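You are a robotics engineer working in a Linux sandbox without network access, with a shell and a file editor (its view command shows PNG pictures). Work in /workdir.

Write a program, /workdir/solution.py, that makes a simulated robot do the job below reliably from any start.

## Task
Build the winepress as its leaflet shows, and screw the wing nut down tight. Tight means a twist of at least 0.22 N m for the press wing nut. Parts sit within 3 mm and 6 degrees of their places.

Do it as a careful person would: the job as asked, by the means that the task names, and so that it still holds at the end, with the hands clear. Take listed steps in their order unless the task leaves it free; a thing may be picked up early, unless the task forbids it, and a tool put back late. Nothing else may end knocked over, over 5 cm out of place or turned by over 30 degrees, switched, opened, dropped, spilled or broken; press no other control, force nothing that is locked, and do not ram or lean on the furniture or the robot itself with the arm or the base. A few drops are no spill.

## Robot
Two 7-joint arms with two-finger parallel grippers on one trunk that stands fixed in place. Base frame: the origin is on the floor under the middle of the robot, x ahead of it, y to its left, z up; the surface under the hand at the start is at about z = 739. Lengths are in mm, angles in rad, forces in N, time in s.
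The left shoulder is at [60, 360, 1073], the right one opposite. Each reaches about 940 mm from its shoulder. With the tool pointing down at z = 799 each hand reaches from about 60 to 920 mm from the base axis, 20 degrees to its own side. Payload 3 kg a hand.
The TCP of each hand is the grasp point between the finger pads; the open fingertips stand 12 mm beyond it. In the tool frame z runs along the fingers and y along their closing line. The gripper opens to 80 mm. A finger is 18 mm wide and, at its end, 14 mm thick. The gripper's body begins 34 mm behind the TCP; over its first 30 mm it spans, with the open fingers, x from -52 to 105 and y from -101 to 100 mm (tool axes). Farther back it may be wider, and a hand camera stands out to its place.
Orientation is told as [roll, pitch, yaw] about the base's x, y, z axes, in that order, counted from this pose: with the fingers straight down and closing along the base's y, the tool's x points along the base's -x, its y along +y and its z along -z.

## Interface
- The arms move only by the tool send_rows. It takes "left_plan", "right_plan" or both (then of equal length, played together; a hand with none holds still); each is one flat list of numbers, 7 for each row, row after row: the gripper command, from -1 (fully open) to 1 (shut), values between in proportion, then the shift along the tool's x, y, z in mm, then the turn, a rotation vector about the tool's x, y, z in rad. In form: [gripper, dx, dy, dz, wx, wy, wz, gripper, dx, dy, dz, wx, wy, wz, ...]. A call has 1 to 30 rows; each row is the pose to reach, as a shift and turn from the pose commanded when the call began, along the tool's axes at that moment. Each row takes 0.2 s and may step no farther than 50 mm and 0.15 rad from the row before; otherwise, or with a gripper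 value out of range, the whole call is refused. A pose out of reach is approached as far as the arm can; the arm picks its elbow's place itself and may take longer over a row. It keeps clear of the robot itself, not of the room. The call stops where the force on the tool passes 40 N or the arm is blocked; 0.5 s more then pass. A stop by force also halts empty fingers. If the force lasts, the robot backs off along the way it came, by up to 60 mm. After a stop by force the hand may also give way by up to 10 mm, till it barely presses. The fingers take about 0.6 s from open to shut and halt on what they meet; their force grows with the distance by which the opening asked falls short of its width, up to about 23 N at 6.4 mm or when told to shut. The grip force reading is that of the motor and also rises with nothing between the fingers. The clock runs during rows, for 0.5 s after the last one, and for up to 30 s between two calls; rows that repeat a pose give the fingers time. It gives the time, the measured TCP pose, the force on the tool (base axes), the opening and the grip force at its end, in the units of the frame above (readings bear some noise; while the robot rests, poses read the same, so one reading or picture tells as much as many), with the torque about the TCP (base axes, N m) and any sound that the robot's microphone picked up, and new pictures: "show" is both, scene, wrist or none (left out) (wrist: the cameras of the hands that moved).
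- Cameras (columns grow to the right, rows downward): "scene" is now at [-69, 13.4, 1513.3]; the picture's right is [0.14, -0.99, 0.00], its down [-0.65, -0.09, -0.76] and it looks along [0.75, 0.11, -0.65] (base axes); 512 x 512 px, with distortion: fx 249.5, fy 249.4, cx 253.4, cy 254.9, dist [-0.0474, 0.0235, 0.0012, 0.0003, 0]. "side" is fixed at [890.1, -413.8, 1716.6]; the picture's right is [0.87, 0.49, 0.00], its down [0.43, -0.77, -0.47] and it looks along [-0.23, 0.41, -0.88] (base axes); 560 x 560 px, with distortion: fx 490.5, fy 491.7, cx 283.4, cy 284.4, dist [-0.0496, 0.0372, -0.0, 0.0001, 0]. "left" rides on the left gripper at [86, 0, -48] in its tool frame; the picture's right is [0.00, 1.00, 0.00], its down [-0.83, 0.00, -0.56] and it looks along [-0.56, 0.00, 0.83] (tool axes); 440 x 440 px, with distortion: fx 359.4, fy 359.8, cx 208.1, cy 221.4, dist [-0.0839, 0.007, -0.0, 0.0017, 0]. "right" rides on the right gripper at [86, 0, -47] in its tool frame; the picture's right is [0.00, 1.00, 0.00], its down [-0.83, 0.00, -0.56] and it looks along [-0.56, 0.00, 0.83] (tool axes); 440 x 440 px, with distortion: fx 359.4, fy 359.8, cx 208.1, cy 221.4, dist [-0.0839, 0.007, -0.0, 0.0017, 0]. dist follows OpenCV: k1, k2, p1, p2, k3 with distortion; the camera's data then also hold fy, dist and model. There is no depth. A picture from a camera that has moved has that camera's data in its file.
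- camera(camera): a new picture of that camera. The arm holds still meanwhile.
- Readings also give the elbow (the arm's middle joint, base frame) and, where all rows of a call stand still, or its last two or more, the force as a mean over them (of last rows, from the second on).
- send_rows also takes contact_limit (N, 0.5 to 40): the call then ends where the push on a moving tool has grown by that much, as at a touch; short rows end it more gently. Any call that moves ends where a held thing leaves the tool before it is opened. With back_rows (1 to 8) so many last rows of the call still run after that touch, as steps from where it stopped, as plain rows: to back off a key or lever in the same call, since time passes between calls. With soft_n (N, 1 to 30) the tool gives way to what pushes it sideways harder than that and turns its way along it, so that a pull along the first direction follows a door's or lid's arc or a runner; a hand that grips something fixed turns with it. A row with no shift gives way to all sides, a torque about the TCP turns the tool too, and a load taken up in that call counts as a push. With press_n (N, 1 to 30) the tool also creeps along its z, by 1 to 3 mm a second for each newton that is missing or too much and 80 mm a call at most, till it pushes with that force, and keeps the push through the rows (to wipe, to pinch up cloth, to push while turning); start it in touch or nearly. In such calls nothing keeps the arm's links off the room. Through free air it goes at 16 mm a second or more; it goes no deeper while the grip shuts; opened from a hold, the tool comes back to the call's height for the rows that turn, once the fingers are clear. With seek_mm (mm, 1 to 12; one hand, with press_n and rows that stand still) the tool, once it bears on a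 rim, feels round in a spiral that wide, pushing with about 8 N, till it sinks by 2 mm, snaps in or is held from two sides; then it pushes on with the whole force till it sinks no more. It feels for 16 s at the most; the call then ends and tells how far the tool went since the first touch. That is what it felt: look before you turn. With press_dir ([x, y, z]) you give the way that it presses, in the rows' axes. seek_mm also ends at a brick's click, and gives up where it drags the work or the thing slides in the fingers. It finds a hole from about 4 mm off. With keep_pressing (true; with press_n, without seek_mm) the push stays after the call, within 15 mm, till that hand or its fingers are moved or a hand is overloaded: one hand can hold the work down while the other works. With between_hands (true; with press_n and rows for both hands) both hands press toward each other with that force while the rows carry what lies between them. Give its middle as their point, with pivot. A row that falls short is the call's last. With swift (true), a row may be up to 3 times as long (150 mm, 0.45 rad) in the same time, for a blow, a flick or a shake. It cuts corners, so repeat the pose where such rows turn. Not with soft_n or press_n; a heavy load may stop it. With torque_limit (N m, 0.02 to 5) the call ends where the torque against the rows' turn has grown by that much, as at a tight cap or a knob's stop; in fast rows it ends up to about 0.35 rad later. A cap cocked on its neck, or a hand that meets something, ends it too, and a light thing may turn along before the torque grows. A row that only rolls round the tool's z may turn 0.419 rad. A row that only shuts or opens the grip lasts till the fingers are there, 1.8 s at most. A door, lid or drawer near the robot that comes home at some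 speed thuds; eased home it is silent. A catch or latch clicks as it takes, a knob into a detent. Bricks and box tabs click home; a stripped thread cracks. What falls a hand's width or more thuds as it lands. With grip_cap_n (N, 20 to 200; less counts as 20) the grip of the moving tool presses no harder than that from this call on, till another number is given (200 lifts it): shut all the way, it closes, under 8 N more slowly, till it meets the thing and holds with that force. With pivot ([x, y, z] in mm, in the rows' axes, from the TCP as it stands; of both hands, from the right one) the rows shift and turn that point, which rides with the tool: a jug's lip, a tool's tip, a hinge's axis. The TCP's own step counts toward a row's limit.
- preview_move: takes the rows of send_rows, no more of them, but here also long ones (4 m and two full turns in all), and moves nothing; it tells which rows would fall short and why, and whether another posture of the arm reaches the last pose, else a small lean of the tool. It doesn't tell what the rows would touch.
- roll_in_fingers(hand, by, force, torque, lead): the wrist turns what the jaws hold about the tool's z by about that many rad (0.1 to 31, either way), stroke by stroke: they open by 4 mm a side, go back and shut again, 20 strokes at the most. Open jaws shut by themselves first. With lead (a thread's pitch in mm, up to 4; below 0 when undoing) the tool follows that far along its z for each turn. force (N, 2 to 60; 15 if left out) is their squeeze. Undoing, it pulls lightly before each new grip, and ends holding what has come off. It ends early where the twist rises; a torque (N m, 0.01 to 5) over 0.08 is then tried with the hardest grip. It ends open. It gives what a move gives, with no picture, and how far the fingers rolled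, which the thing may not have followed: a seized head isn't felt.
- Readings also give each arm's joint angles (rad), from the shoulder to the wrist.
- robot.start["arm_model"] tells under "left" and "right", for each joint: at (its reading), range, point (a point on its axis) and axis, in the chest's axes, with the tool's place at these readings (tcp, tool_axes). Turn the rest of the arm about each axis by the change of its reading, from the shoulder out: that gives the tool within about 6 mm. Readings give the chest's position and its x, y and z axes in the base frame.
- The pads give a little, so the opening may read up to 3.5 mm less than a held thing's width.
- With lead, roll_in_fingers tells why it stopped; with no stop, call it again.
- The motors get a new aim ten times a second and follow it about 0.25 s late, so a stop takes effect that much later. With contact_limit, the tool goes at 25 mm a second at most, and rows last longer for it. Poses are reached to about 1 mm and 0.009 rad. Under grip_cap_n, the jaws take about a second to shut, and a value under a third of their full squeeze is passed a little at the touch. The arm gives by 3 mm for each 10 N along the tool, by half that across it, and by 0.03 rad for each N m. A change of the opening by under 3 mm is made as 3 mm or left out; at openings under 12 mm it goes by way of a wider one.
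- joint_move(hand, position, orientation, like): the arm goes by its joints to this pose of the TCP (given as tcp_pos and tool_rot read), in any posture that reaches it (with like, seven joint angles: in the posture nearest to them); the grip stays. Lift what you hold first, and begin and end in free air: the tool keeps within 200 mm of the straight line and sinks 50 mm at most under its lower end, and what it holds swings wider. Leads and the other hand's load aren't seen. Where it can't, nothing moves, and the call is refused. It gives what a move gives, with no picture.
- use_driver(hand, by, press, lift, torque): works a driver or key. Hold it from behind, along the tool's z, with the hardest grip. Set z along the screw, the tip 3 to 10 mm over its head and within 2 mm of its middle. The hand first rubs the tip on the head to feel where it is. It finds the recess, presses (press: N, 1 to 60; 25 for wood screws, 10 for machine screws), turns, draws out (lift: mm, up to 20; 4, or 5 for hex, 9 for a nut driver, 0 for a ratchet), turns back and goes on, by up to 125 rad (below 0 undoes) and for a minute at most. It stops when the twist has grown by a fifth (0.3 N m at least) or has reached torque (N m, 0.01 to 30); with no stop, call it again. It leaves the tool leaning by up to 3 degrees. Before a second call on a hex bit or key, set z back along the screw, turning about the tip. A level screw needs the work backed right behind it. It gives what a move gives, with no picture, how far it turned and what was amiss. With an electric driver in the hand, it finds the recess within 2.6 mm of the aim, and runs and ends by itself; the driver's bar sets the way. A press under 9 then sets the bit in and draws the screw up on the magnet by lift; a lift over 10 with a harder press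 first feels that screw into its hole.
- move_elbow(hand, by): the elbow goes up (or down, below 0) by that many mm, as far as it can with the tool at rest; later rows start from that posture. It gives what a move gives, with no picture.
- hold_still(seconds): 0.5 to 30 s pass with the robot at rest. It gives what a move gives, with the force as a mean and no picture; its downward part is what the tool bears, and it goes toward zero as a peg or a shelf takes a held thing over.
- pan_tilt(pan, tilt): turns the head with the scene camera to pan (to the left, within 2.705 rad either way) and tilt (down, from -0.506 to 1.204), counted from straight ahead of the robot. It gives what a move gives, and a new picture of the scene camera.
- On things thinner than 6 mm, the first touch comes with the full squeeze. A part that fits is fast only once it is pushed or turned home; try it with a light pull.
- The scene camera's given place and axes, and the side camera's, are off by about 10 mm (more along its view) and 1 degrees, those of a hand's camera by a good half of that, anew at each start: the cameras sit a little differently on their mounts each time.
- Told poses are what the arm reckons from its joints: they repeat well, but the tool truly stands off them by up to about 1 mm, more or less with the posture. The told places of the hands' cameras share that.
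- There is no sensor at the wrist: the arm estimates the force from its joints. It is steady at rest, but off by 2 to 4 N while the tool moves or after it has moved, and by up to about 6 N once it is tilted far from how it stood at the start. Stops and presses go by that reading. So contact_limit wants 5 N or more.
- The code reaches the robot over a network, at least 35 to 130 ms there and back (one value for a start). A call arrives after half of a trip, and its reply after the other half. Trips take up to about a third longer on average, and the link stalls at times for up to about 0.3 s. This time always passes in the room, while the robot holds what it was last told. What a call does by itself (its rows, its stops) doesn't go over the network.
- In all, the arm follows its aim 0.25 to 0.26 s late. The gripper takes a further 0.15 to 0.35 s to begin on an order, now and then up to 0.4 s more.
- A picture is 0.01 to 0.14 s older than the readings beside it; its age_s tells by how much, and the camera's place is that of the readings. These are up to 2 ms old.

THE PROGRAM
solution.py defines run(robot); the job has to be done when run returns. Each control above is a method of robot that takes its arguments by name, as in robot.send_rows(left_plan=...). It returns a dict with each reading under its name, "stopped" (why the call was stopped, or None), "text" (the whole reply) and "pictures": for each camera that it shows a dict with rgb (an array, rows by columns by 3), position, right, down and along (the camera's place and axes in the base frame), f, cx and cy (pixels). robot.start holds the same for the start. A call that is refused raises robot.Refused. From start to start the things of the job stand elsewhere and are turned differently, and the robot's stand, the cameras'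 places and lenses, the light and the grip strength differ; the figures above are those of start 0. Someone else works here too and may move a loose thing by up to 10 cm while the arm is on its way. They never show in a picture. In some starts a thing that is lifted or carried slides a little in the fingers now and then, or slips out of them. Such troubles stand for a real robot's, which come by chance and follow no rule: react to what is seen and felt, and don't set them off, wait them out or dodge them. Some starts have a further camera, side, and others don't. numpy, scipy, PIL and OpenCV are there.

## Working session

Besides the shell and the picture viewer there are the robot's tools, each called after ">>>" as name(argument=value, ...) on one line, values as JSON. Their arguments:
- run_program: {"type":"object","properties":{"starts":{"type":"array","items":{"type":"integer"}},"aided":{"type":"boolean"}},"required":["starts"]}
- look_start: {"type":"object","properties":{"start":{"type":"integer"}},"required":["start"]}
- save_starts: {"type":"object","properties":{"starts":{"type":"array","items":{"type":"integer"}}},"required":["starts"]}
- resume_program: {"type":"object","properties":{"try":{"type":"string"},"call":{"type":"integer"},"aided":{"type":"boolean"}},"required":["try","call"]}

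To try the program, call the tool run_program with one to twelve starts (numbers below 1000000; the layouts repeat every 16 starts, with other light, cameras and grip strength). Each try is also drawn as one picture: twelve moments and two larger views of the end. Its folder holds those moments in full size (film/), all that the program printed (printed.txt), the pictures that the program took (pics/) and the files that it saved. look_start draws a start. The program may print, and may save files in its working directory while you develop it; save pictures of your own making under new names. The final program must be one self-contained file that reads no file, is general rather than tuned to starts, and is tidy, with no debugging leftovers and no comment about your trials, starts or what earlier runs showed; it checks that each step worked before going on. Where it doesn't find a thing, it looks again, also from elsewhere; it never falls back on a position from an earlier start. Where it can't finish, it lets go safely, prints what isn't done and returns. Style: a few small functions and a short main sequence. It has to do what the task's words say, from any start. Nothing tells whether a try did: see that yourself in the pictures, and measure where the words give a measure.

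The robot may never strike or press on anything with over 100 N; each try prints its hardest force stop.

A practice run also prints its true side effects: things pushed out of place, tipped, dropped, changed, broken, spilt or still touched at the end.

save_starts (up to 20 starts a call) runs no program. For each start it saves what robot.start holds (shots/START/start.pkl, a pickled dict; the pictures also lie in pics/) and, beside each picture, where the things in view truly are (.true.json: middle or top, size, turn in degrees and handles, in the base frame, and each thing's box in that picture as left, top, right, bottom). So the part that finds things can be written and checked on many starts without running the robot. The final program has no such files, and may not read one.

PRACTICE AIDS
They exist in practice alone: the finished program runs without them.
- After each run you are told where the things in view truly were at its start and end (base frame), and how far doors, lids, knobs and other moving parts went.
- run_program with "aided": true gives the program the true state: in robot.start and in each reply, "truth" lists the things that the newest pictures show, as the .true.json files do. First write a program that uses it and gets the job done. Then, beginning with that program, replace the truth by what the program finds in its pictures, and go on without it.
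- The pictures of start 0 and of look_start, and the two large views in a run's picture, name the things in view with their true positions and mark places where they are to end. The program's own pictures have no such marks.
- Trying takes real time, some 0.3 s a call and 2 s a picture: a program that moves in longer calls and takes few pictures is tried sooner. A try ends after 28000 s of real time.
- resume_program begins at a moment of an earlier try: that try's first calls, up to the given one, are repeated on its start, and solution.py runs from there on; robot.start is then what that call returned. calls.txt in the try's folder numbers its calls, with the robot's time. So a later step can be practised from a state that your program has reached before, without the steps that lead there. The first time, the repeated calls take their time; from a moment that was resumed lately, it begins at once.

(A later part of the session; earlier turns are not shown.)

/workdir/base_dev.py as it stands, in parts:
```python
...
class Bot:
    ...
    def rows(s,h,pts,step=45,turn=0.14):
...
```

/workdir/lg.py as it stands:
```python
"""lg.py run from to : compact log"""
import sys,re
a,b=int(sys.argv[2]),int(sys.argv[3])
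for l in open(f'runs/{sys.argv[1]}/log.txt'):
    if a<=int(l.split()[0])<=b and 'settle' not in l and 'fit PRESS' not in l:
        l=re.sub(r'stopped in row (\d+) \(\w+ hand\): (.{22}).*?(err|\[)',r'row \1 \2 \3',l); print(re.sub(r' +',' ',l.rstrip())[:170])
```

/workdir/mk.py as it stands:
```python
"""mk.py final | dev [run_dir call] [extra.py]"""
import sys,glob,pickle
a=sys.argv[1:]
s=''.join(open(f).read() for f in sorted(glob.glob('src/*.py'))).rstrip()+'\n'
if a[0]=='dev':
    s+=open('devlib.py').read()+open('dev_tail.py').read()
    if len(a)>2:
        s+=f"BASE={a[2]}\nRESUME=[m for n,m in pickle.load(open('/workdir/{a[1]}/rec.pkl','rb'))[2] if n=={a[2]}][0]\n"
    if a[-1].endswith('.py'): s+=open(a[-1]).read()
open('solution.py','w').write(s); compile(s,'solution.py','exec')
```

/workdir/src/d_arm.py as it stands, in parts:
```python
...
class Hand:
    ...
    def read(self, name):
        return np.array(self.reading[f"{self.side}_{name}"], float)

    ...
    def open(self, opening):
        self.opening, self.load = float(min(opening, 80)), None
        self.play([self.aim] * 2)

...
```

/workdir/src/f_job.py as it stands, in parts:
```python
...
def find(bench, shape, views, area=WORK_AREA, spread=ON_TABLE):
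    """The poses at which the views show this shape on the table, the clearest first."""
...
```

View /workdir/runs/042_start201/film.png

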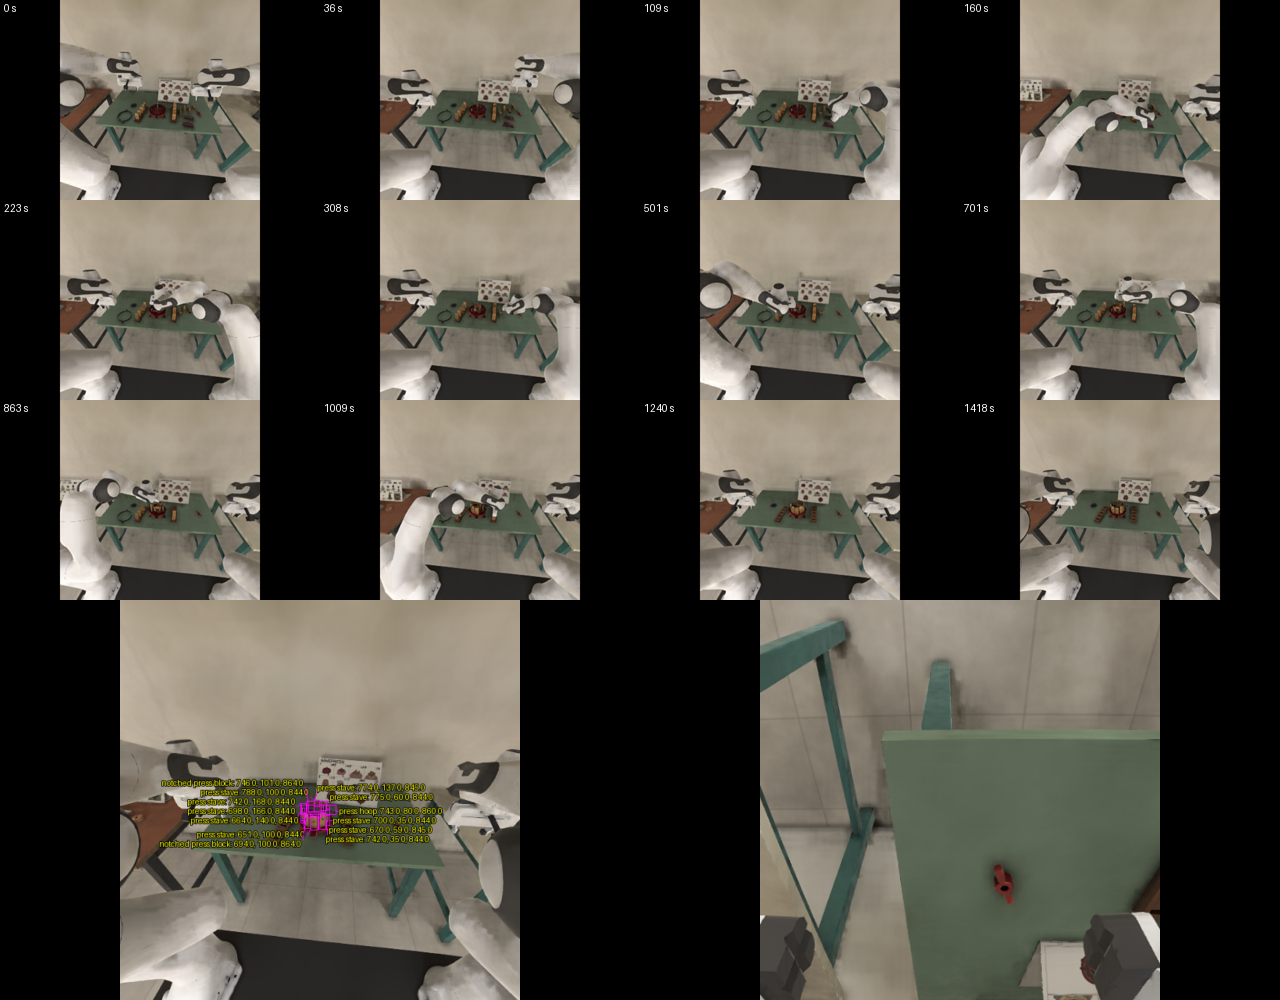

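```bash
cd /workdir && cat v1.py; awk '$2>1130' runs/042_start201/calls.txt | grep -v "send_rows$\|hold_still" | head -60; sed -n 835,875p runs/042_start201/calls.txt; ls runs/042_start201/pics | tail -70
```

```text
import sys
from devtools import *
run=sys.argv[1]; want=list(map(int,sys.argv[2:]))
st,calls,marks=pickle.load(open(f'runs/{run}/rec.pkl','rb'))
ims=[]
for c in want:
    n,kw,r=calls[c-1]; p=list(unpack(r)['pictures'].values())[0]
    im=(255*(p['rgb'][::-1,::-1,::-1]/255.)**.7).astype(np.uint8).copy(); cv2.putText(im,str(c),(5,20),0,.6,(255,255,255),2); ims.append(im)
while len(ims)%3 and len(ims)>3: ims.append(ims[0]*0)
cv2.imwrite('o.png',np.vstack([np.hstack(ims[i:i+3]) for i in range(0,len(ims),3)]))
804 1132.8 s camera
809 1138.5 s camera
814 1145.2 s camera
820 1167.5 s camera
839 1194.0 s camera
844 1199.6 s camera
849 1205.3 s camera
854 1212.0 s camera
863 1244.0 s camera
868 1249.5 s camera
874 1256.0 s camera
879 1261.4 s camera
885 1268.3 s camera
890 1273.8 s camera
896 1280.4 s camera
901 1285.9 s camera
910 1298.1 s camera
915 1303.5 s camera
921 1310.0 s camera
926 1315.5 s camera
932 1322.4 s camera
937 1327.9 s camera
943 1334.2 s camera
948 1339.8 s camera
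957 1381.3 s camera
962 1387.0 s camera
967 1392.8 s camera
972 1399.4 s camera
835 1189.9 s send_rows
836 1191.9 s send_rows
837 1192.8 s send_rows
838 1193.9 s hold_still
839 1194.0 s camera
840 1195.0 s send_rows
841 1197.5 s send_rows
842 1198.5 s send_rows
843 1199.6 s hold_still
844 1199.6 s camera
845 1200.6 s send_rows
846 1203.2 s send_rows
847 1204.2 s send_rows
848 1205.2 s hold_still
849 1205.3 s camera
850 1206.3 s send_rows
851 1209.9 s send_rows
852 1210.8 s send_rows
853 1211.9 s hold_still
854 1212.0 s camera
855 1230.2 s send_rows
856 1236.2 s send_rows
857 1237.2 s send_rows
858 1239.0 s send_rows
859 1240.0 s send_rows
860 1241.9 s send_rows
861 1242.9 s send_rows
862 1244.0 s hold_still
863 1244.0 s camera
864 1245.0 s send_rows
865 1247.4 s send_rows
866 1248.4 s send_rows
867 1249.4 s hold_still
868 1249.5 s camera
869 1250.5 s send_rows
870 1251.5 s send_rows
871 1253.9 s send_rows
872 1254.8 s send_rows
873 1255.9 s hold_still
874 1256.0 s camera
875 1257.0 s send_rows
749_left.json
749_left.png
763_left.json
763_left.png
766_left.json
766_left.png
777_left.json
777_left.png
783_left.json
783_left.png
794_left.json
794_left.png
797_left.json
797_left.png
809_left.json
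809_left.png
815_left.json
815_left.png
833_left.json
833_left.png
836_left.json
836_left.png
847_left.json
847_left.png
854_left.json
854_left.png
859_left.json
859_left.png
864_left.json
864_left.png
869_left.json
869_left.png
875_left.json
875_left.png
895_left.json
895_left.png
900_left.json
900_left.png
905_left.json
905_left.png
910_left.json
910_left.png
920_right.json
920_right.png
925_right.json
925_right.png
931_right.json
931_right.png
936_right.json
936_right.png
942_right.json
942_right.png
947_right.json
947_right.png
953_right.json
953_right.png
958_right.json
958_right.png
967_left.json
967_left.png
972_left.json
972_left.png
979_left.json
979_left.png
984_left.json
984_left.png
990_left.json
990_left.png
995_left.json
995_left.png
```

```bash
cd /workdir && cat devlib.py dev_tail.py; cat off.py; cat an.py; cat stop.py
```

```text
import pickle, cv2, numpy as np, time
class Recorder:
    """Wraps the robot; keeps every call and reply."""
    def __init__(s,robot):
        s._r=robot; s.start=robot.start; s.Refused=robot.Refused; s.calls=[]; s.marks=[]
    def __getattr__(s,name):
        f=getattr(s._r,name)
        def g(**kw):
            try: rep=f(**kw)
            except s.Refused as e:
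                s.calls.append((name,kw,('refused',str(e)))); raise
            s.calls.append((name,kw,pack(rep))); return rep
        return g
    def save(s,path='rec.pkl'): pickle.dump((pack(s.start),s.calls,s.marks),open(path,'wb'))
def pack(rep):
    rep=dict(rep)
    if rep.get('pictures'): rep['pictures']={c:{**p,'rgb':cv2.imencode('.png',np.ascontiguousarray(p['rgb']))[1]} for c,p in rep['pictures'].items()}
    return rep
def unpack(rep):
    rep=dict(rep)
    if rep.get('pictures'): rep['pictures']={c:{**p,'rgb':cv2.imdecode(p['rgb'],1)} for c,p in rep['pictures'].items()}
    return rep
class Diverged(BaseException): pass
class Player:
    class Refused(Exception): pass
    def __init__(s,path,at=0):
        st,s.calls,s.marks=pickle.load(open(path,'rb')); s.start=unpack(st); s.i=at
    def __getattr__(s,name):
        def g(**kw):
            if s.i>=len(s.calls) or s.calls[s.i][0]!=name: raise Diverged(f'call {s.i+1}: {name}')
            rep=s.calls[s.i][2]; s.i+=1
            if isinstance(rep,tuple): raise s.Refused(rep[1])
            return unpack(rep)
        return g
# ---- dev only
import traceback, sys, os
LOG=[]; REC=None; LAST={}
def show(T):
    y,l=yaw_and_lean(T[:3,:3]); return f'[{T[0,3]:.1f} {T[1,3]:.1f} {T[2,3]:.1f} y{np.degrees(y):.0f} l{np.degrees(l[0]):.1f},{np.degrees(l[1]):.1f}]'
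def vec(v,n=1): return '('+' '.join(f'{x:.{n}f}' for x in v)+')'
def ncalls(): return (REC.i if hasattr(type(REC),'Refused') else len(REC.calls))+globals().get('BASE',0)
def log(*a): LOG.append(f'{ncalls():4d} '+' '.join(map(str,a)))
NAMES={id(v):k for k,v in list(globals().items()) if isinstance(v,Shape)}
FITS=[]; KEEP=False
_fit=fit
def fit(shape,pose,views,spread,others=(),axes=None):
    T,sc=_fit(shape,pose,views,spread,others,axes); LAST['score']=sc
    if spread in (AT_REST,UNMOVED) and len(views)>1: LAST['multi'].append((NAMES[id(shape)],sc,norm(Thing(shape,T).middle-Thing(shape,pose).middle)))
    if axes is not None: LAST.setdefault('inhand',[]).append((sc,T))
    elif len(views)==1 and shape is not SPOUT:
        log('   fit',NAMES.get(id(shape)),f'{sc:.2f}',vec((T-pose)[:3,3]),vec(np.degrees(twist(T@inv(pose)))))
    return T,sc
_play=Hand.play
def play(s,poses,**o):
    try: r=_play(s,poses,**o)
    except Lost: log('SLIPPED',s.reading['stopped'],show(s.pose),s.gap); raise
    if r or 'press_n' in o: log('   play',s.side,o.keys(),str(r)[:75],'err',vec((s.pose-poses[-1])[:3,3]),'F',vec(s.read('force')),'z',round(s.pose[2,3],1))
    if 'seek_mm' in o: log('   seek',s.reading['text'][:400].replace('\n',' '))
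    return r
Hand.play=play
def wrapf(name,before=None,after=None):
    f=globals()[name]
    def g(*a,**k):
        if before: before(*a,**k)
        r=f(*a,**k)
        if after: after(r,*a,**k)
        return r
    globals()[name]=g
def snap(b):
    K={id(v):k for k,v in globals().items() if isinstance(v,Kind)}
    H=[{k:(dict(v) if k=='reading' else (b.things.index(v) if v else None) if k=='load' else v) for k,v in h.__dict__.items() if k!='robot'} for h in b.hands]
    for h in H: h['reading'].pop('pictures',None)
    return dict(things=[(NAMES[id(t.shape)],K.get(id(t.kind)),{k:v for k,v in t.__dict__.items() if k not in('shape','kind','used')}) for t in b.things],hands=H)
def restore(b,s):
    b.things=[]
    for sh,k,d in s['things']:
        t=Thing(globals()[sh],d['pose'],globals().get(k)); t.__dict__.update(d); b.things.append(t)
    b.press=b.things[0]
    for h,d in zip(b.hands,s['hands']):
        h.__dict__.update(d); h.load=b.things[d['load']] if d.get('load') else None
def mark(b,*a,**k):
    if not hasattr(type(REC),'Refused'):
        s=snap(b); s['arg']=[b.things.index(x) for x in a if isinstance(x,Thing) and x in b.things]; REC.marks.append((ncalls(),s))
def b_take(b,m): log('MOVE',m.part.kind.name,m.hand.side,f'w{m.grip.width} tilt {np.arcsin(m.grip.pose[2,0]):.2f}','' if m.to_seat else 'RELAY',show(m.part.pose),'->',show(m.goal))
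for n in('advance','stroke_start','recover','still_built'): wrapf(n,mark)
def a_still(r,b,s):
    log('   checked' if r else 'CHECK FAILED',*LAST['parts'])
wrapf('check_on',lambda b,p,v:LAST.update(multi=[],pose=p.pose),lambda r,b,p,v:LAST['parts'].append(p.kind.name[:2]+'/'.join(f'{100*sc:.0f}' for n,sc,d in LAST['multi'])+('' if p.pose is LAST['pose'] else '!')))
wrapf('true_up',lambda *a:log('TRUE_UP'))
wrapf('still_built',lambda b,s:LAST.update(multi=[],parts=[]),a_still)
wrapf('half_turn',None,lambda r,h,slowly:log('   half_turn',r,h.read('torque')[2]))
wrapf('approach',b_take); wrapf('close_on',None,lambda r,h,p,g:log('   gap',h.gap,'force',h.read('grip_force'))); wrapf('rake',lambda b,m:log('RAKE',show(m.part.pose@m.grip.pose@frame(axes=DOWN)))); wrapf('clings',None,lambda r,h,p:log('CLINGS',r,h.gap))
wrapf('set_in',None,lambda r,m,feel:log('   set_in' if r else 'NOT IN',round((m.hand.pose@m.hand.held-m.release)[2,3],1)))
wrapf('empty_hands',lambda b:log('EMPTY_HANDS',repr(sys.exc_info()[1])))
_unw=Hand.unwind
def unw(s): a=s.read('joint angles'); _unw(s); log('UNWIND',s.side,vec(a,2),vec(s.read('joint angles'),2),s.reading['stopped'])
Hand.unwind=unw
wrapf('hand_over',None,lambda r,b,m:log('HANDED',m.hand.side,'->',r.side,r.gap))
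wrapf('set_aside',lambda b,h:log('ASIDE'))
def b_refit(b,h,v): LAST['inhand']=[]; LAST['held']=h.held
def a_refit(r,b,h,v):
    T=v.tool@h.held; sc=[s for s,P in LAST['inhand'] if np.allclose(P,T)]; d=(h.held-LAST['held'])[:3,3]; a=np.degrees(twist(h.held@inv(LAST['held'])))
    log('   held' if sc and norm(d)<3.5 and norm(a)<3 else 'HELD',f'{sc[0]:.2f}' if sc else 'unseen %.2f'%max(s for s,_ in LAST['inhand']),vec(d),vec(a))
    if KEEP: FITS.append((ncalls(),v,h.load.shape,T))
wrapf('refit_load',b_refit,a_refit)
def truths(h,p):
    return [(t['centre'],t['yaw'],t['tilt']) for t in h.reading.get('truth',[]) or [] if norm(np.array(t['centre'])-p.middle)<15]
wrapf('inspect',None,lambda r,b,h,p:log('   stands',show(inv(b.press.pose)@p.pose if b.on_press(p) else p.pose),*truths(h,p)))
wrapf('hunt',lambda b,p,v,a:LAST.update(t=time.time()),lambda r,b,p,v,a:log('HUNT',p.kind.name,len(v),f'{r[1]:.2f}',show(r[0]),round(time.time()-LAST['t'])))
wrapf('relocate',None,lambda r,b,p:log('RELOCATED',vec(p.middle),*[truths(h,p) for h in b.hands]))
wrapf('calibrate',None,lambda r,h:log('calib',h.side,vec(h.mount[:3,3]),show(r)))
wrapf('take_stock',None,lambda r,b,v:log('things',r,*[NAMES[id(t.shape)][:3]+vec(t.pose[:2,3],0) for t in b.things if t.kind is not STAVES]))
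_survey=survey
def survey(b):
    LAST['bench']=b
    if not RESUME: return _survey(b)
    restore(b,RESUME)
    if RESUME.get('arg') and b.things[RESUME['arg'][0]].kind is not NUTS and RECOVER: recover(b,b.things[RESUME['arg'][0]])
RESUME=None; BASE=0; RECOVER=True
_run=run
def run(robot):
    global REC
    REC=robot if isinstance(robot,Player) else Recorder(robot)
    try: _run(REC)
    except Diverged as e: log('DIVERGED',e)
    except Exception as e: m='EXC '+repr(e)+' at '+' '.join(f'{f.name}:{f.lineno}' for f in traceback.extract_tb(e.__traceback__)[-9:] if f.name!='g'); log(m); print(m)
    finally:
        if REC is not robot: REC.save(); open('log.txt','w').write('\n'.join(LOG)+'\n')

_call=Hand.call
def call(s,c,**a):
    r=_call(s,c,**a); t=[l for l in r['text'].split('\n') if any(w in l for w in ('sound','hear','thud','crack','click','leant'))]
    if t: log('SOUND',*t)
    return r
Hand.call=call
from devtools import *
def bench_at(run,call,which=-1):
    st,calls,marks=pickle.load(open(f'/workdir/runs/{run}/rec.pkl','rb'))
    class R: start=unpack(st)
    b=Bench(R); s=[m for n,m in marks if n==call][which]
    for sh,k,d in s['things']:
        t=Thing(globals()[sh],d['pose'],globals().get(k)); t.__dict__.update(d); b.things.append(t)
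    b.press=b.things[0]
    for h,d in zip(b.hands,s['hands']):
        h.__dict__.update(d); h.load=b.things[d['load']] if d.get('load') else None
    return b,calls
def mv(m): return m and f"{m.part.kind.name} {m.hand.side} w{m.grip.width} {m.grip.use} tool{show(m.part.pose@m.grip.pose@frame(axes=DOWN))} -> {show(m.goal)} seat={m.to_seat} next={m.next_grip and m.next_grip.width}"
"""an.py run... : only the odd lines, each with its MOVE"""
import sys,re
for run in sys.argv[1:]:
    print('==',run); mv=None; n=0; last=None
    for l in open(f'runs/{run}/log.txt'):
        l=re.sub(r' +',' ',l.strip()); l=re.sub(r"dict_keys\(\['(\w+)'.*?\]\)|dict_keys\(\[\]\)",lambda m:(m.group(1) or '')[:7],l)
        l=re.sub(r'stopped in row (\d+) \(\w+ hand\): (.{22}).*?(err|\[)',r'row \1 \2 \3',l); l=re.sub(r' l-?0\.[0-4],-?0\.[0-4]','',l); l=re.sub(r'(\d\d\d)\.\d',r'\1',l)
        w=l.split()[1]
        if w=='MOVE': mv=l; continue
        low=w=='fit' and float(l.split()[3])<.55
        if w=='play' and 'contact' in l and mv and 'RELAY' in mv: continue
        if (w.isupper() or w in('play','seek') or low or 'True' in l and w=='half_turn') :
            if mv: print(mv.split('->')[0][:100]); mv=None
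            if l[4:]!=last and n<45: print('  ',l[:130]); n+=1
            last=l[4:]
def _stop(b): raise Diverged('stop')
screw_down=_stop
```

```bash
cd /workdir && cat > v2.py <<'E'
"""v2.py RUN picnumbers.. -> o.png (pictures of a final run)"""
import sys,glob,cv2,numpy as np
run=sys.argv[1]; ims=[]
for c in sys.argv[2:]:
    f=glob.glob(f'runs/{run}/pics/{int(c):03d}_*.png')[0]
    im=(255*(cv2.imread(f)[::-1,::-1]/255.)**.7).astype(np.uint8).copy(); cv2.putText(im,str(c),(5,20),0,.6,(255,255,255),2); ims.append(im)
while len(ims)%3 and len(ims)>3: ims.append(ims[0]*0)
cv2.imwrite('o.png',np.vstack([np.hstack(ims[i:i+3]) for i in range(0,len(ims),3)]))
E
python v2.py 042_start201 836 847 854 859 864 869; sed -n 795,835p runs/042_start201/calls.txt | tr '\n' ';'; cat runs/042_start201/pics/854_left.json
```

```text
795 1119.8 s send_rows;796 1125.0 s send_rows;797 1126.0 s send_rows;798 1127.0 s hold_still;799 1127.1 s camera;800 1128.1 s send_rows;801 1130.7 s send_rows;802 1131.7 s send_rows;803 1132.7 s hold_still;804 1132.8 s camera;805 1133.8 s send_rows;806 1136.4 s send_rows;807 1137.4 s send_rows;808 1138.4 s hold_still;809 1138.5 s camera;810 1139.5 s send_rows;811 1143.1 s send_rows;812 1144.0 s send_rows;813 1145.1 s hold_still;814 1145.2 s camera;815 1160.5 s send_rows;816 1161.5 s send_rows;817 1165.4 s send_rows;818 1166.4 s send_rows;819 1167.5 s hold_still;820 1167.5 s camera;821 1169.0 s send_rows;822 1170.0 s send_rows;823 1171.0 s send_rows;824 1171.9 s send_rows;825 1174.1 s send_rows;826 1175.1 s send_rows;827 1176.4 s send_rows;828 1177.8 s send_rows;829 1180.4 s send_rows;830 1183.2 s send_rows;831 1184.6 s send_rows;832 1186.0 s send_rows;833 1187.1 s send_rows;834 1188.9 s send_rows;835 1189.9 s send_rows;{"position": [621.2, 3.9, 1048.3],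 "right": [-0.7277, 0.6859, 0.0017], "down": [0.6188, 0.6555, 0.4328], "along": [0.2958, 0.316, -0.9015], "f": 359.4, "cx": 208.1, "cy": 221.4, "fy": 359.8, "dist": [-0.0839, 0.007, -0.0, 0.0017, 0], "model": "radial", "age_s": 0.046}
```

View /workdir/o.png

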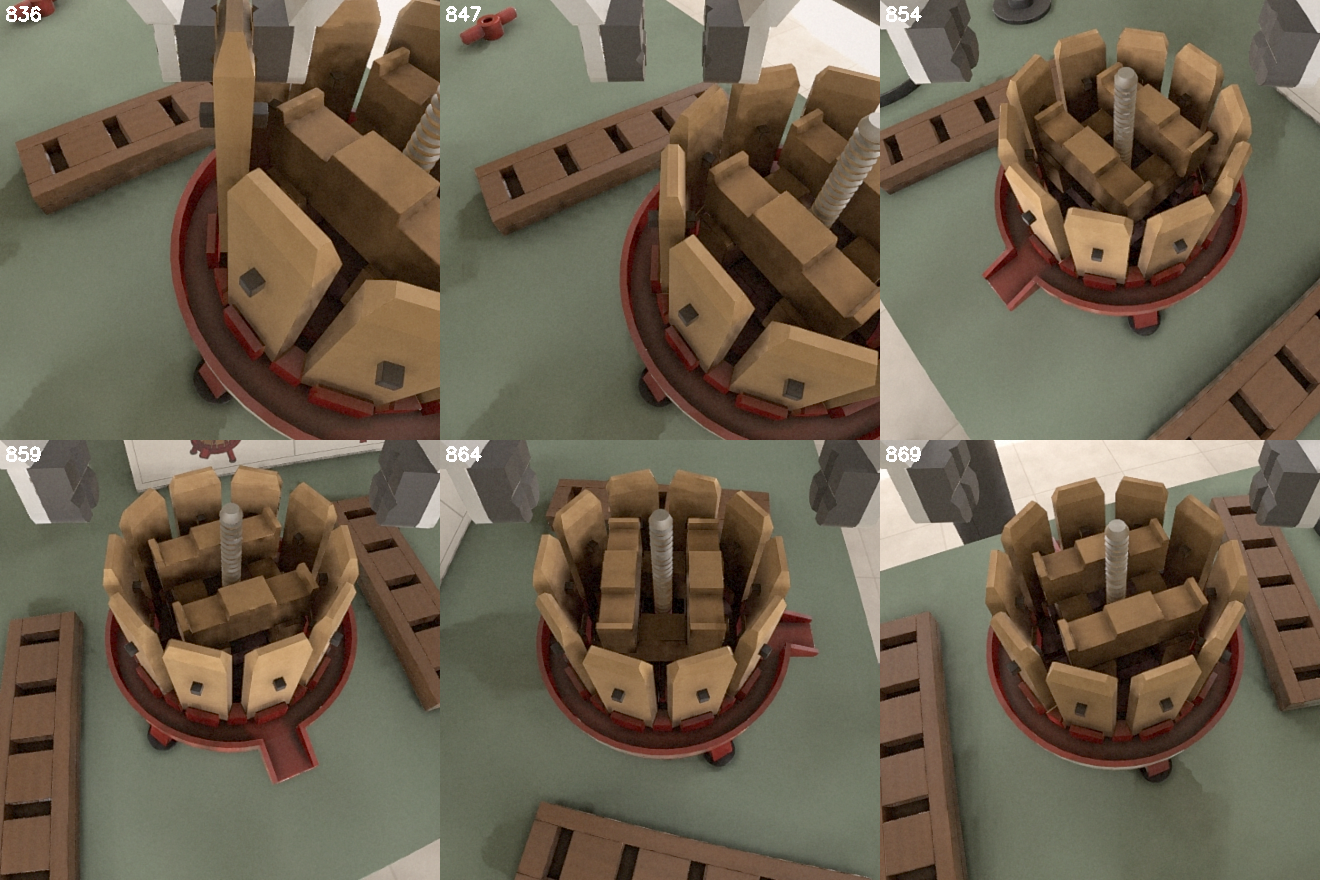

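```bash
cd /workdir && python v2.py 042_start201 875 895 900 905 910 1013 2>/dev/null || python v2.py 042_start201 875 895 900 905 910
```

```text
(no output)
```

View /workdir/o.png

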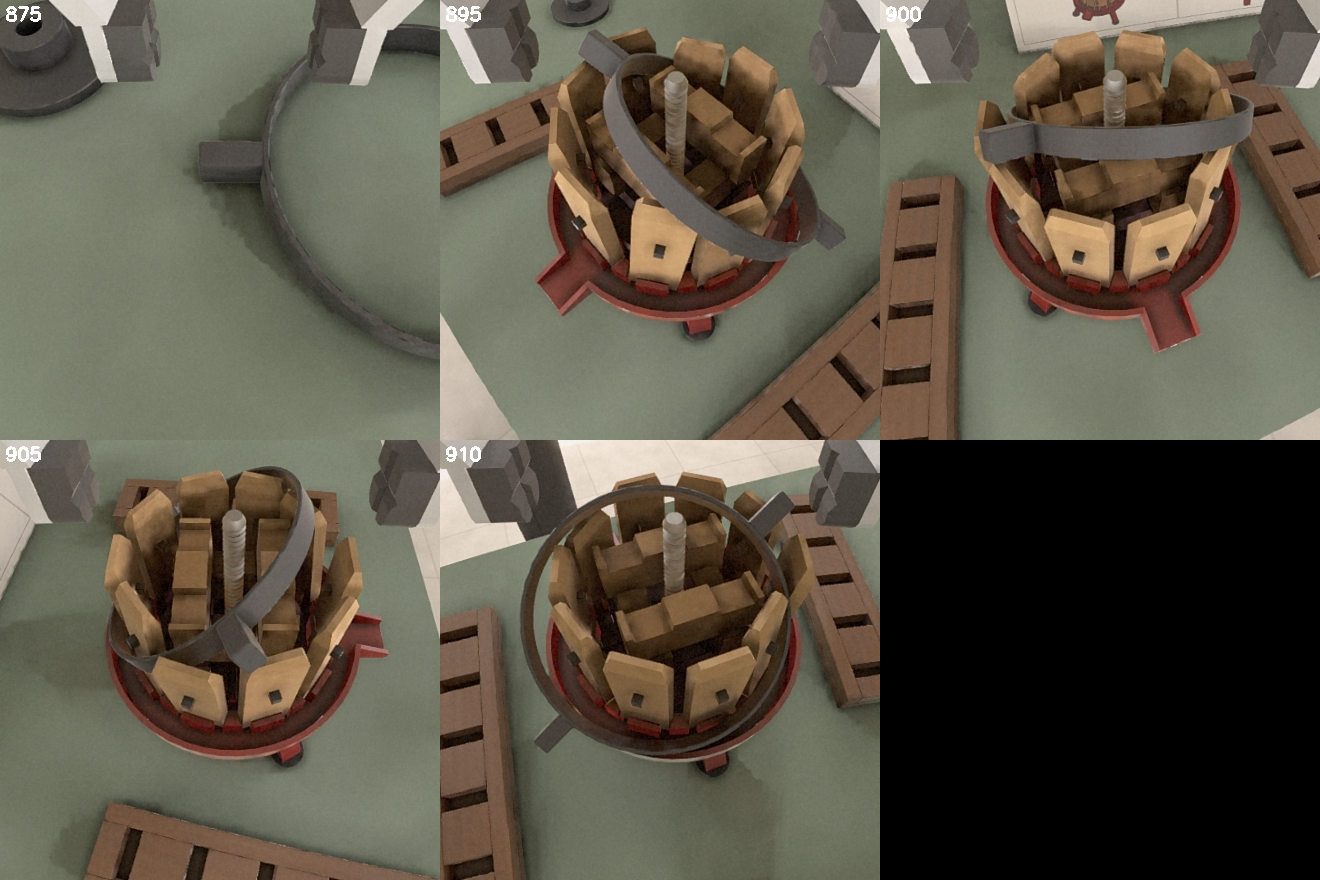

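```bash
cd /workdir && cat > v3.py <<'E'
"""v3.py k RUN.. -> o.png: the k-th last picture of each run"""
import sys,glob,cv2,numpy as np,os
ims=[]
for run in sys.argv[2:]:
    f=sorted(glob.glob(f'runs/{run}/pics/*.png'),key=lambda f:int(os.path.basename(f).split('_')[0]))[-int(sys.argv[1])]
    im=(255*(cv2.imread(f)[::-1,::-1]/255.)**.7).astype(np.uint8)[:380,20:420].copy(); cv2.putText(im,run[-3:],(5,20),0,.6,(255,255,255),2); ims.append(im)
while len(ims)%3 and len(ims)>3: ims.append(ims[0]*0)
cv2.imwrite('o.png',np.vstack([np.hstack(ims[i:i+3]) for i in range(0,len(ims),3)]))
E
python v3.py 3 042_start20{0,2,3,4,5,6,7,8,9}; grep -v "send_rows$\|hold_still$\|camera$" runs/042_start208/calls.txt | head
```

```text
646 954.4 s joint_move
```

View /workdir/o.png

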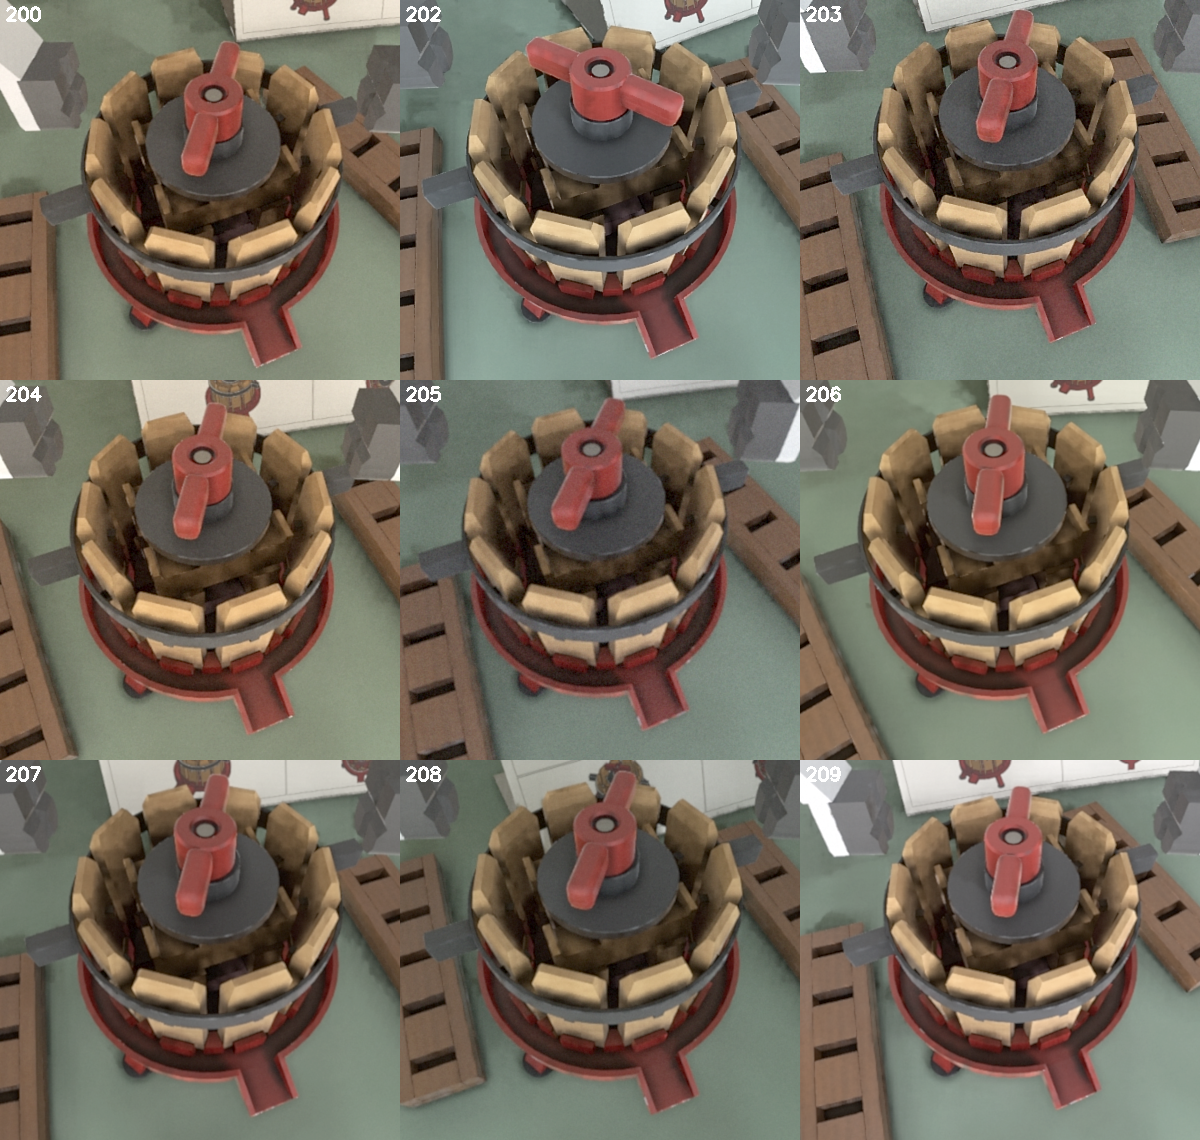

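```bash
cd /workdir && python mk.py dev
```

```text
(no output)
```

>>> run_program(starts=[201,208], aided=true)

```text
start 201: the program ran to its end; ended at 1637 s after 1139 calls; force stops 0; side effects: none; picture: runs/043_start201/film.png
truly, at the start (base frame, mm): press stave middle [599.0, 305.0, 798.0], turned -13.0 degrees; press stave middle [648.0, 294.0, 798.0], turned -13.0 degrees; press stave middle [697.0, 283.0, 798.0], turned -13.0 degrees; press stave middle [746.0, 272.0, 798.0], turned -13.0 degrees; press stave middle [795.0, 261.0, 798.0], turned -13.0 degrees; press stave middle [628.0, -81.0, 798.0], turned -5.0 degrees; press stave middle [678.0, -85.0, 798.0], turned -5.0 degrees; press stave middle [728.0, -90.0, 798.0], turned -5.0 degrees; press stave middle [778.0, -94.0, 798.0], turned -5.0 degrees; press stave middle [828.0, -98.0, 798.0], turned -5.0 degrees; press hoop middle [645.0, 471.0, 747.0], turned 9.0 degrees; half moon board middle [583.0, -228.0, 756.0], turned -97.0 degrees; half moon board middle [682.0, -258.0, 756.0], turned -107.0 degrees; notched press block middle [746.0, -168.0, 754.0], turned 5.0 degrees; notched press block middle [838.0, -226.0, 754.0], turned -7.0 degrees; notched press block middle [804.0, -278.0, 754.0], turned 5.0 degrees
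truly, at the end (base frame, mm): press stave middle [776.0, 60.0, 844.0], turned -36.0 degrees; press stave middle [665.0, 59.0, 844.0], turned 37.0 degrees; press stave middle [651.0, 100.0, 844.0], turned 0.0 degrees; press stave middle [664.0, 141.0, 844.0], turned -36.0 degrees; press stave middle [699.0, 166.0, 844.0], turned -72.0 degrees; press stave middle [789.0, 100.0, 844.0], turned -1.0 degrees; press stave middle [776.0, 140.0, 844.0], turned 36.0 degrees; press stave middle [741.0, 165.0, 844.0], turned 72.0 degrees; press stave middle [699.0, 35.0, 844.0], turned 72.0 degrees; press stave middle [741.0, 34.0, 844.0], turned -73.0 degrees; press hoop middle [720.0, 101.0, 869.0], turned 90.0 degrees; half moon board middle [690.0, 100.0, 812.0], turned 90.0 degrees; half moon board middle [750.0, 100.0, 812.0], turned -90.0 degrees; notched press block middle [746.0, 100.0, 864.0], turned 89.0 degrees; notched press block middle [720.0, 126.0, 839.0], turned -1.0 degrees; notched press block middle [695.0, 101.0, 864.0], turned 89.0 degrees
The winepress is built and its wing nut is tight.

start 208: the program ran to its end; ended at 1594 s after 1099 calls; force stops 0; side effects: none; picture: runs/043_start208/film.png
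truly, at the start (base frame, mm): press stave middle [698.0, 258.0, 798.0], turned 0.0 degrees; press stave middle [748.0, 258.0, 798.0], turned 0.0 degrees; press stave middle [798.0, 257.0, 798.0], turned 0.0 degrees; press stave middle [848.0, 257.0, 798.0], turned 0.0 degrees; press stave middle [898.0, 256.0, 798.0], turned 0.0 degrees; press stave middle [615.0, -104.0, 798.0], turned 4.0 degrees; press stave middle [665.0, -100.0, 798.0], turned 4.0 degrees; press stave middle [715.0, -97.0, 798.0], turned 4.0 degrees; press stave middle [765.0, -94.0, 798.0], turned 4.0 degrees; press stave middle [815.0, -91.0, 798.0], turned 4.0 degrees; press hoop middle [721.0, 433.0, 747.0], turned -22.0 degrees; half moon board middle [560.0, -244.0, 756.0], turned -89.0 degrees; half moon board middle [661.0, -220.0, 756.0], turned -77.0 degrees; notched press block middle [771.0, -175.0, 754.0], turned 3.0 degrees; notched press block middle [806.0, -223.0, 754.0], turned 8.0 degrees; notched press block middle [807.0, -278.0, 754.0], turned -12.0 degrees
truly, at the end (base frame, mm): press stave middle [665.0, 60.0, 844.0], turned 36.0 degrees; press stave middle [651.0, 100.0, 844.0], turned 0.0 degrees; press stave middle [665.0, 140.0, 844.0], turned -35.0 degrees; press stave middle [741.0, 165.0, 844.0], turned 72.0 degrees; press stave middle [699.0, 165.0, 844.0], turned -72.0 degrees; press stave middle [776.0, 60.0, 844.0], turned -36.0 degrees; press stave middle [789.0, 100.0, 844.0], turned 0.0 degrees; press stave middle [776.0, 140.0, 844.0], turned 36.0 degrees; press stave middle [699.0, 35.0, 844.0], turned 72.0 degrees; press stave middle [742.0, 35.0, 844.0], turned -72.0 degrees; press hoop middle [721.0, 101.0, 869.0], turned -90.0 degrees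; half moon board middle [690.0, 100.0, 812.0], turned 90.0 degrees; half moon board middle [750.0, 100.0, 812.0], turned -90.0 degrees; notched press block middle [746.0, 99.0, 864.0], turned -90.0 degrees; notched press block middle [721.0, 73.0, 839.0], turned -1.0 degrees; notched press block middle [720.0, 126.0, 839.0], turned 0.0 degrees
The winepress is built and its wing nut is tight.
```

```bash
cd /workdir && python an.py 043_start201 043_start208 | cut -c1-140; cat > ss.py <<'E'
import glob,re,collections
tot=collections.Counter(); sl=collections.Counter(); rows=[]
for f in sorted(glob.glob('runs/*/log.txt')):
    n=int(f.split('/')[1][:3])
    if n not in (24,26,27,28,29,33,43): continue
    L=open(f).read().split('\n'); kind=None
    for i,l in enumerate(L):
        w=l.split()
        if len(w)<2: continue
        if w[1]=='MOVE': kind=w[2]; tot[kind]+=1; start=re.findall(r'\[([-\d. ]+) y',l)[0]
        if w[1]=='SLIPPED':
            sl[kind]+=1
            at=re.findall(r'\[([-\d. ]+) y',l)[0]
            nxt=next((x for x in L[i:] if 'HUNT' in x),'')
            rows.append((kind,f.split('/')[1],w[0],' '.join(f'{float(v):.0f}' for v in start.split()),'|',' '.join(f'{float(v):.0f}' for v in at.split()),'|',nxt[nxt.find('['):][:45]))
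print(tot,sl)
for r in sorted(rows):
    if r[0] in('hoop','plate','wing'): print(*r)
near=[r for r in rows if r[7] and (float(r[7][1:].split()[0])-720)**2+(float(r[7][1:].split()[1])-100)**2<130**2]
print(len(rows),len(near))
for r in near: print(*r)
E
python ss.py
```

```text
== 043_start201
91 MOVE board left w20.1 tilt 0.30 [554 -226 739 y-97] 
   121 HELD 0.90 (-0.6 0.5 1.0) (0.1 -3.0 0.1)
745 MOVE hoop left w29 tilt 0.20 [643 471 739 y9] 
   783 TRUE_UP
862 MOVE wing nut right w30 tilt -0.20 [755 -383 739 y19] 
   1091 play left torque_ row 10 the torque grew by the err (0.3 -0.4 0.8) F (-0.3 -0.1 0.5) z 916
   1112 half_turn True 0.7
   1136 EMPTY_HANDS None
== 043_start208
524 MOVE stave left w10 tilt -0.15 [715 -98.5 749 y-176] 
   528 UNWIND left (0.70 -0.78 -0.88 2.55 -0.62 1.22 0.22) (-0.34 -0.49 0.05 2.59 0.03 1.04 -0.31) None
718 MOVE hoop left w29 tilt 0.35 [720 431 739 y158] 
   756 TRUE_UP
779 MOVE plate left w34 tilt 0.50 [912 396 739 y40] 
   811 play left contact row 13 the force on the tool  err (-0.6 0.3 1.0) F (-2.6 0.5 -0.9) z 903
838 MOVE wing nut right w30 tilt 0.20 [640 -334 739 y-177] 
   874 play right contact row 5 the force on the tool  err (0.0 0.3 1.5) F (-1.0 0.9 0.2) z 928
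   1072 half_turn True 0.6
   1096 EMPTY_HANDS None
Counter({'stave': 455, 'block': 331, 'board': 124, 'hoop': 65, 'plate': 50, 'wing': 47}) Counter({'block': 66, 'stave': 21, 'wing': 5, 'plate': 5, 'board': 5, 'hoop': 3})
hoop 026_start31 777 689 509 739 | 598 505 780 | [688.2 508.5 738.5 y3 l-0.4,0.1] 14
hoop 026_start31 824 688 508 738 | 720 8 973 | [690.0 148.8 863.5 y8 l80.7,117.4] 14
hoop 028_start49 944 693 478 739 | 786 480 780 | [696.2 475.2 738.5 y2 l-0.3,-0.3] 13
plate 024_start24 744 865 456 740 | 865 456 780 | [865.3 457.0 738.7 y-33 l-0.4,-0.0] 15
plate 024_start24 785 865 457 739 | 864 457 965 | [863.7 451.1 738.8 y-27 l-0.5,-0.4] 13
plate 026_start32 841 913 397 739 | 912 398 764 | [869.6 448.6 740.0 y-99 l-0.6,-0.3] 6
plate 026_start41 822 846 431 739 | 806 326 935 | [822.0 367.6 740.3 y-118 l-0.8,-0.6] 14
plate 028_start44 923 823 405 739 | 825 405 772 | 
wing 024_start21 957 664 -335 740 | 704 -44 958 | [724.7 1.4 793.8 y11 l-85.1,-4.2] 11
wing 029_start34 886 662 -383 739 | 663 -384 812 | [658.1 -373.2 752.7 y148 l-66.1,61.6] 17
wing 029_start34 952 658 -373 753 | 648 500 775 | [642.3 490.3 739.2 y72 l0.1,1.5] 12
wing 029_start56 1009 653 -323 739 | 652 -324 778 | [652.1 -324.1 739.4 y148 l0.3,-0.4] 11
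wing 029_start56 1051 652 -324 739 | 652 -324 814 | [688.2 -271.9 754.0 y-116 l56.0,70.3] 12
105 2
wing 024_start21 957 664 -335 740 | 704 -44 958 | [724.7 1.4 793.8 y11 l-85.1,-4.2] 11
hoop 026_start31 824 688 508 738 | 720 8 973 | [690.0 148.8 863.5 y8 l80.7,117.4] 14
```

```bash
cd /workdir && python lg.py 026_start31 815 1000 | cut -c1-170 | head -70
```

```text
 820 gap 28.9 force 36.9
 824 SLIPPED row 6 the held thing left th [720.2 8.2 973.4 y-180 l-0.6,168.5] 0.0
 848 HUNT hoop 4 0.71 [690.0 148.8 863.5 y8 l80.7,117.4] 14
 848 RELOCATED (693.9 146.1 857.4) [([695.0, 147.0, 858.0], 97.0, 38)] []
 848 MOVE hoop left w29 tilt 0.20 [697.8 143.4 851.3 y103 l-21.2,-30.9] -> [719.4 98.7 860.4 y90 l-0.0,0.1]
 854 fit HOOP 0.69 (-0.3 -0.3 -0.5) (-0.0 0.0 0.5)
 862 gap 28.9 force 36.8
 871 held 0.75 (-0.3 -0.7 1.2) (-0.2 -1.0 0.8)
 877 set_in 0.3
 882 fit HOOP 0.69 (-0.6 -0.2 -0.8) (-0.5 -0.7 -0.4)
 882 stands [-0.6 -0.2 121.2 y90 l-0.5,-0.7] ([719.0, 100.0, 869.0], 90.0, 0)
 882 MOVE plate left w34 tilt 0.20 [843.3 449.0 739.0 y-126 l-0.0,0.0] -> [719.4 98.7 878.4 y-120 l-0.0,0.1]
 888 fit PLATE 0.72 (0.7 -0.9 -0.5) (-0.1 0.0 0.1)
 900 gap 31.4 force 37.2
 909 held 0.82 (0.1 0.4 -0.2) (-0.0 -0.8 -0.0)
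 915 play left dict_keys(['contact_limit']) row 13 the force on the tool err (0.8 0.1 5.7) F (0.5 1.0 -3.2) z 906.4
 915 NOT IN 4.7
 921 HELD 0.77 (-1.2 -0.2 4.3) (-0.1 -0.8 -0.1)
 924 held 0.77 (0.3 -0.0 0.2) (-0.0 -0.1 -0.0)
 926 set_in -0.1
 931 fit PLATE 0.77 (-0.1 -0.7 0.4) (-0.4 0.3 -0.0)
 931 stands [-0.1 -0.7 140.4 y-120 l-0.4,0.3]
 931 MOVE wing nut right w30 tilt 0.20 [588.6 -324.9 739.0 y-36 l-0.0,0.0] -> [719.5 98.7 909.8 y-0 l-0.0,0.1]
 940 fit NUT 0.62 (-0.1 -0.2 0.6) (0.0 0.0 -0.0)
 952 gap 29.7 force 36.9
 961 held 0.59 (-0.2 0.4 -1.2) (-0.4 -0.8 -0.3)
 967 play right dict_keys(['contact_limit']) row 5 the force on the tool err (0.8 0.1 1.9) F (0.2 0.1 -0.5) z 927.6
 967 set_in 0.9
 972 fit NUT 0.64 (1.9 0.2 2.7) (-0.0 -0.0 -0.1)
 972 stands [1.9 0.2 174.1 y-0 l-0.0,-0.0]
 980 fit NUT 0.77 (-3.2 -0.3 -1.6) (0.0 0.1 -0.2)
 980 stands [-1.3 -0.1 172.5 y-0 l0.0,0.1]
 990 half_turn False -0.06
 995 fit NUT 0.80 (1.4 0.8 -0.3) (-0.1 0.2 -0.2)
 995 stands [1.1 0.3 171.7 y-164 l-0.0,0.3]
```

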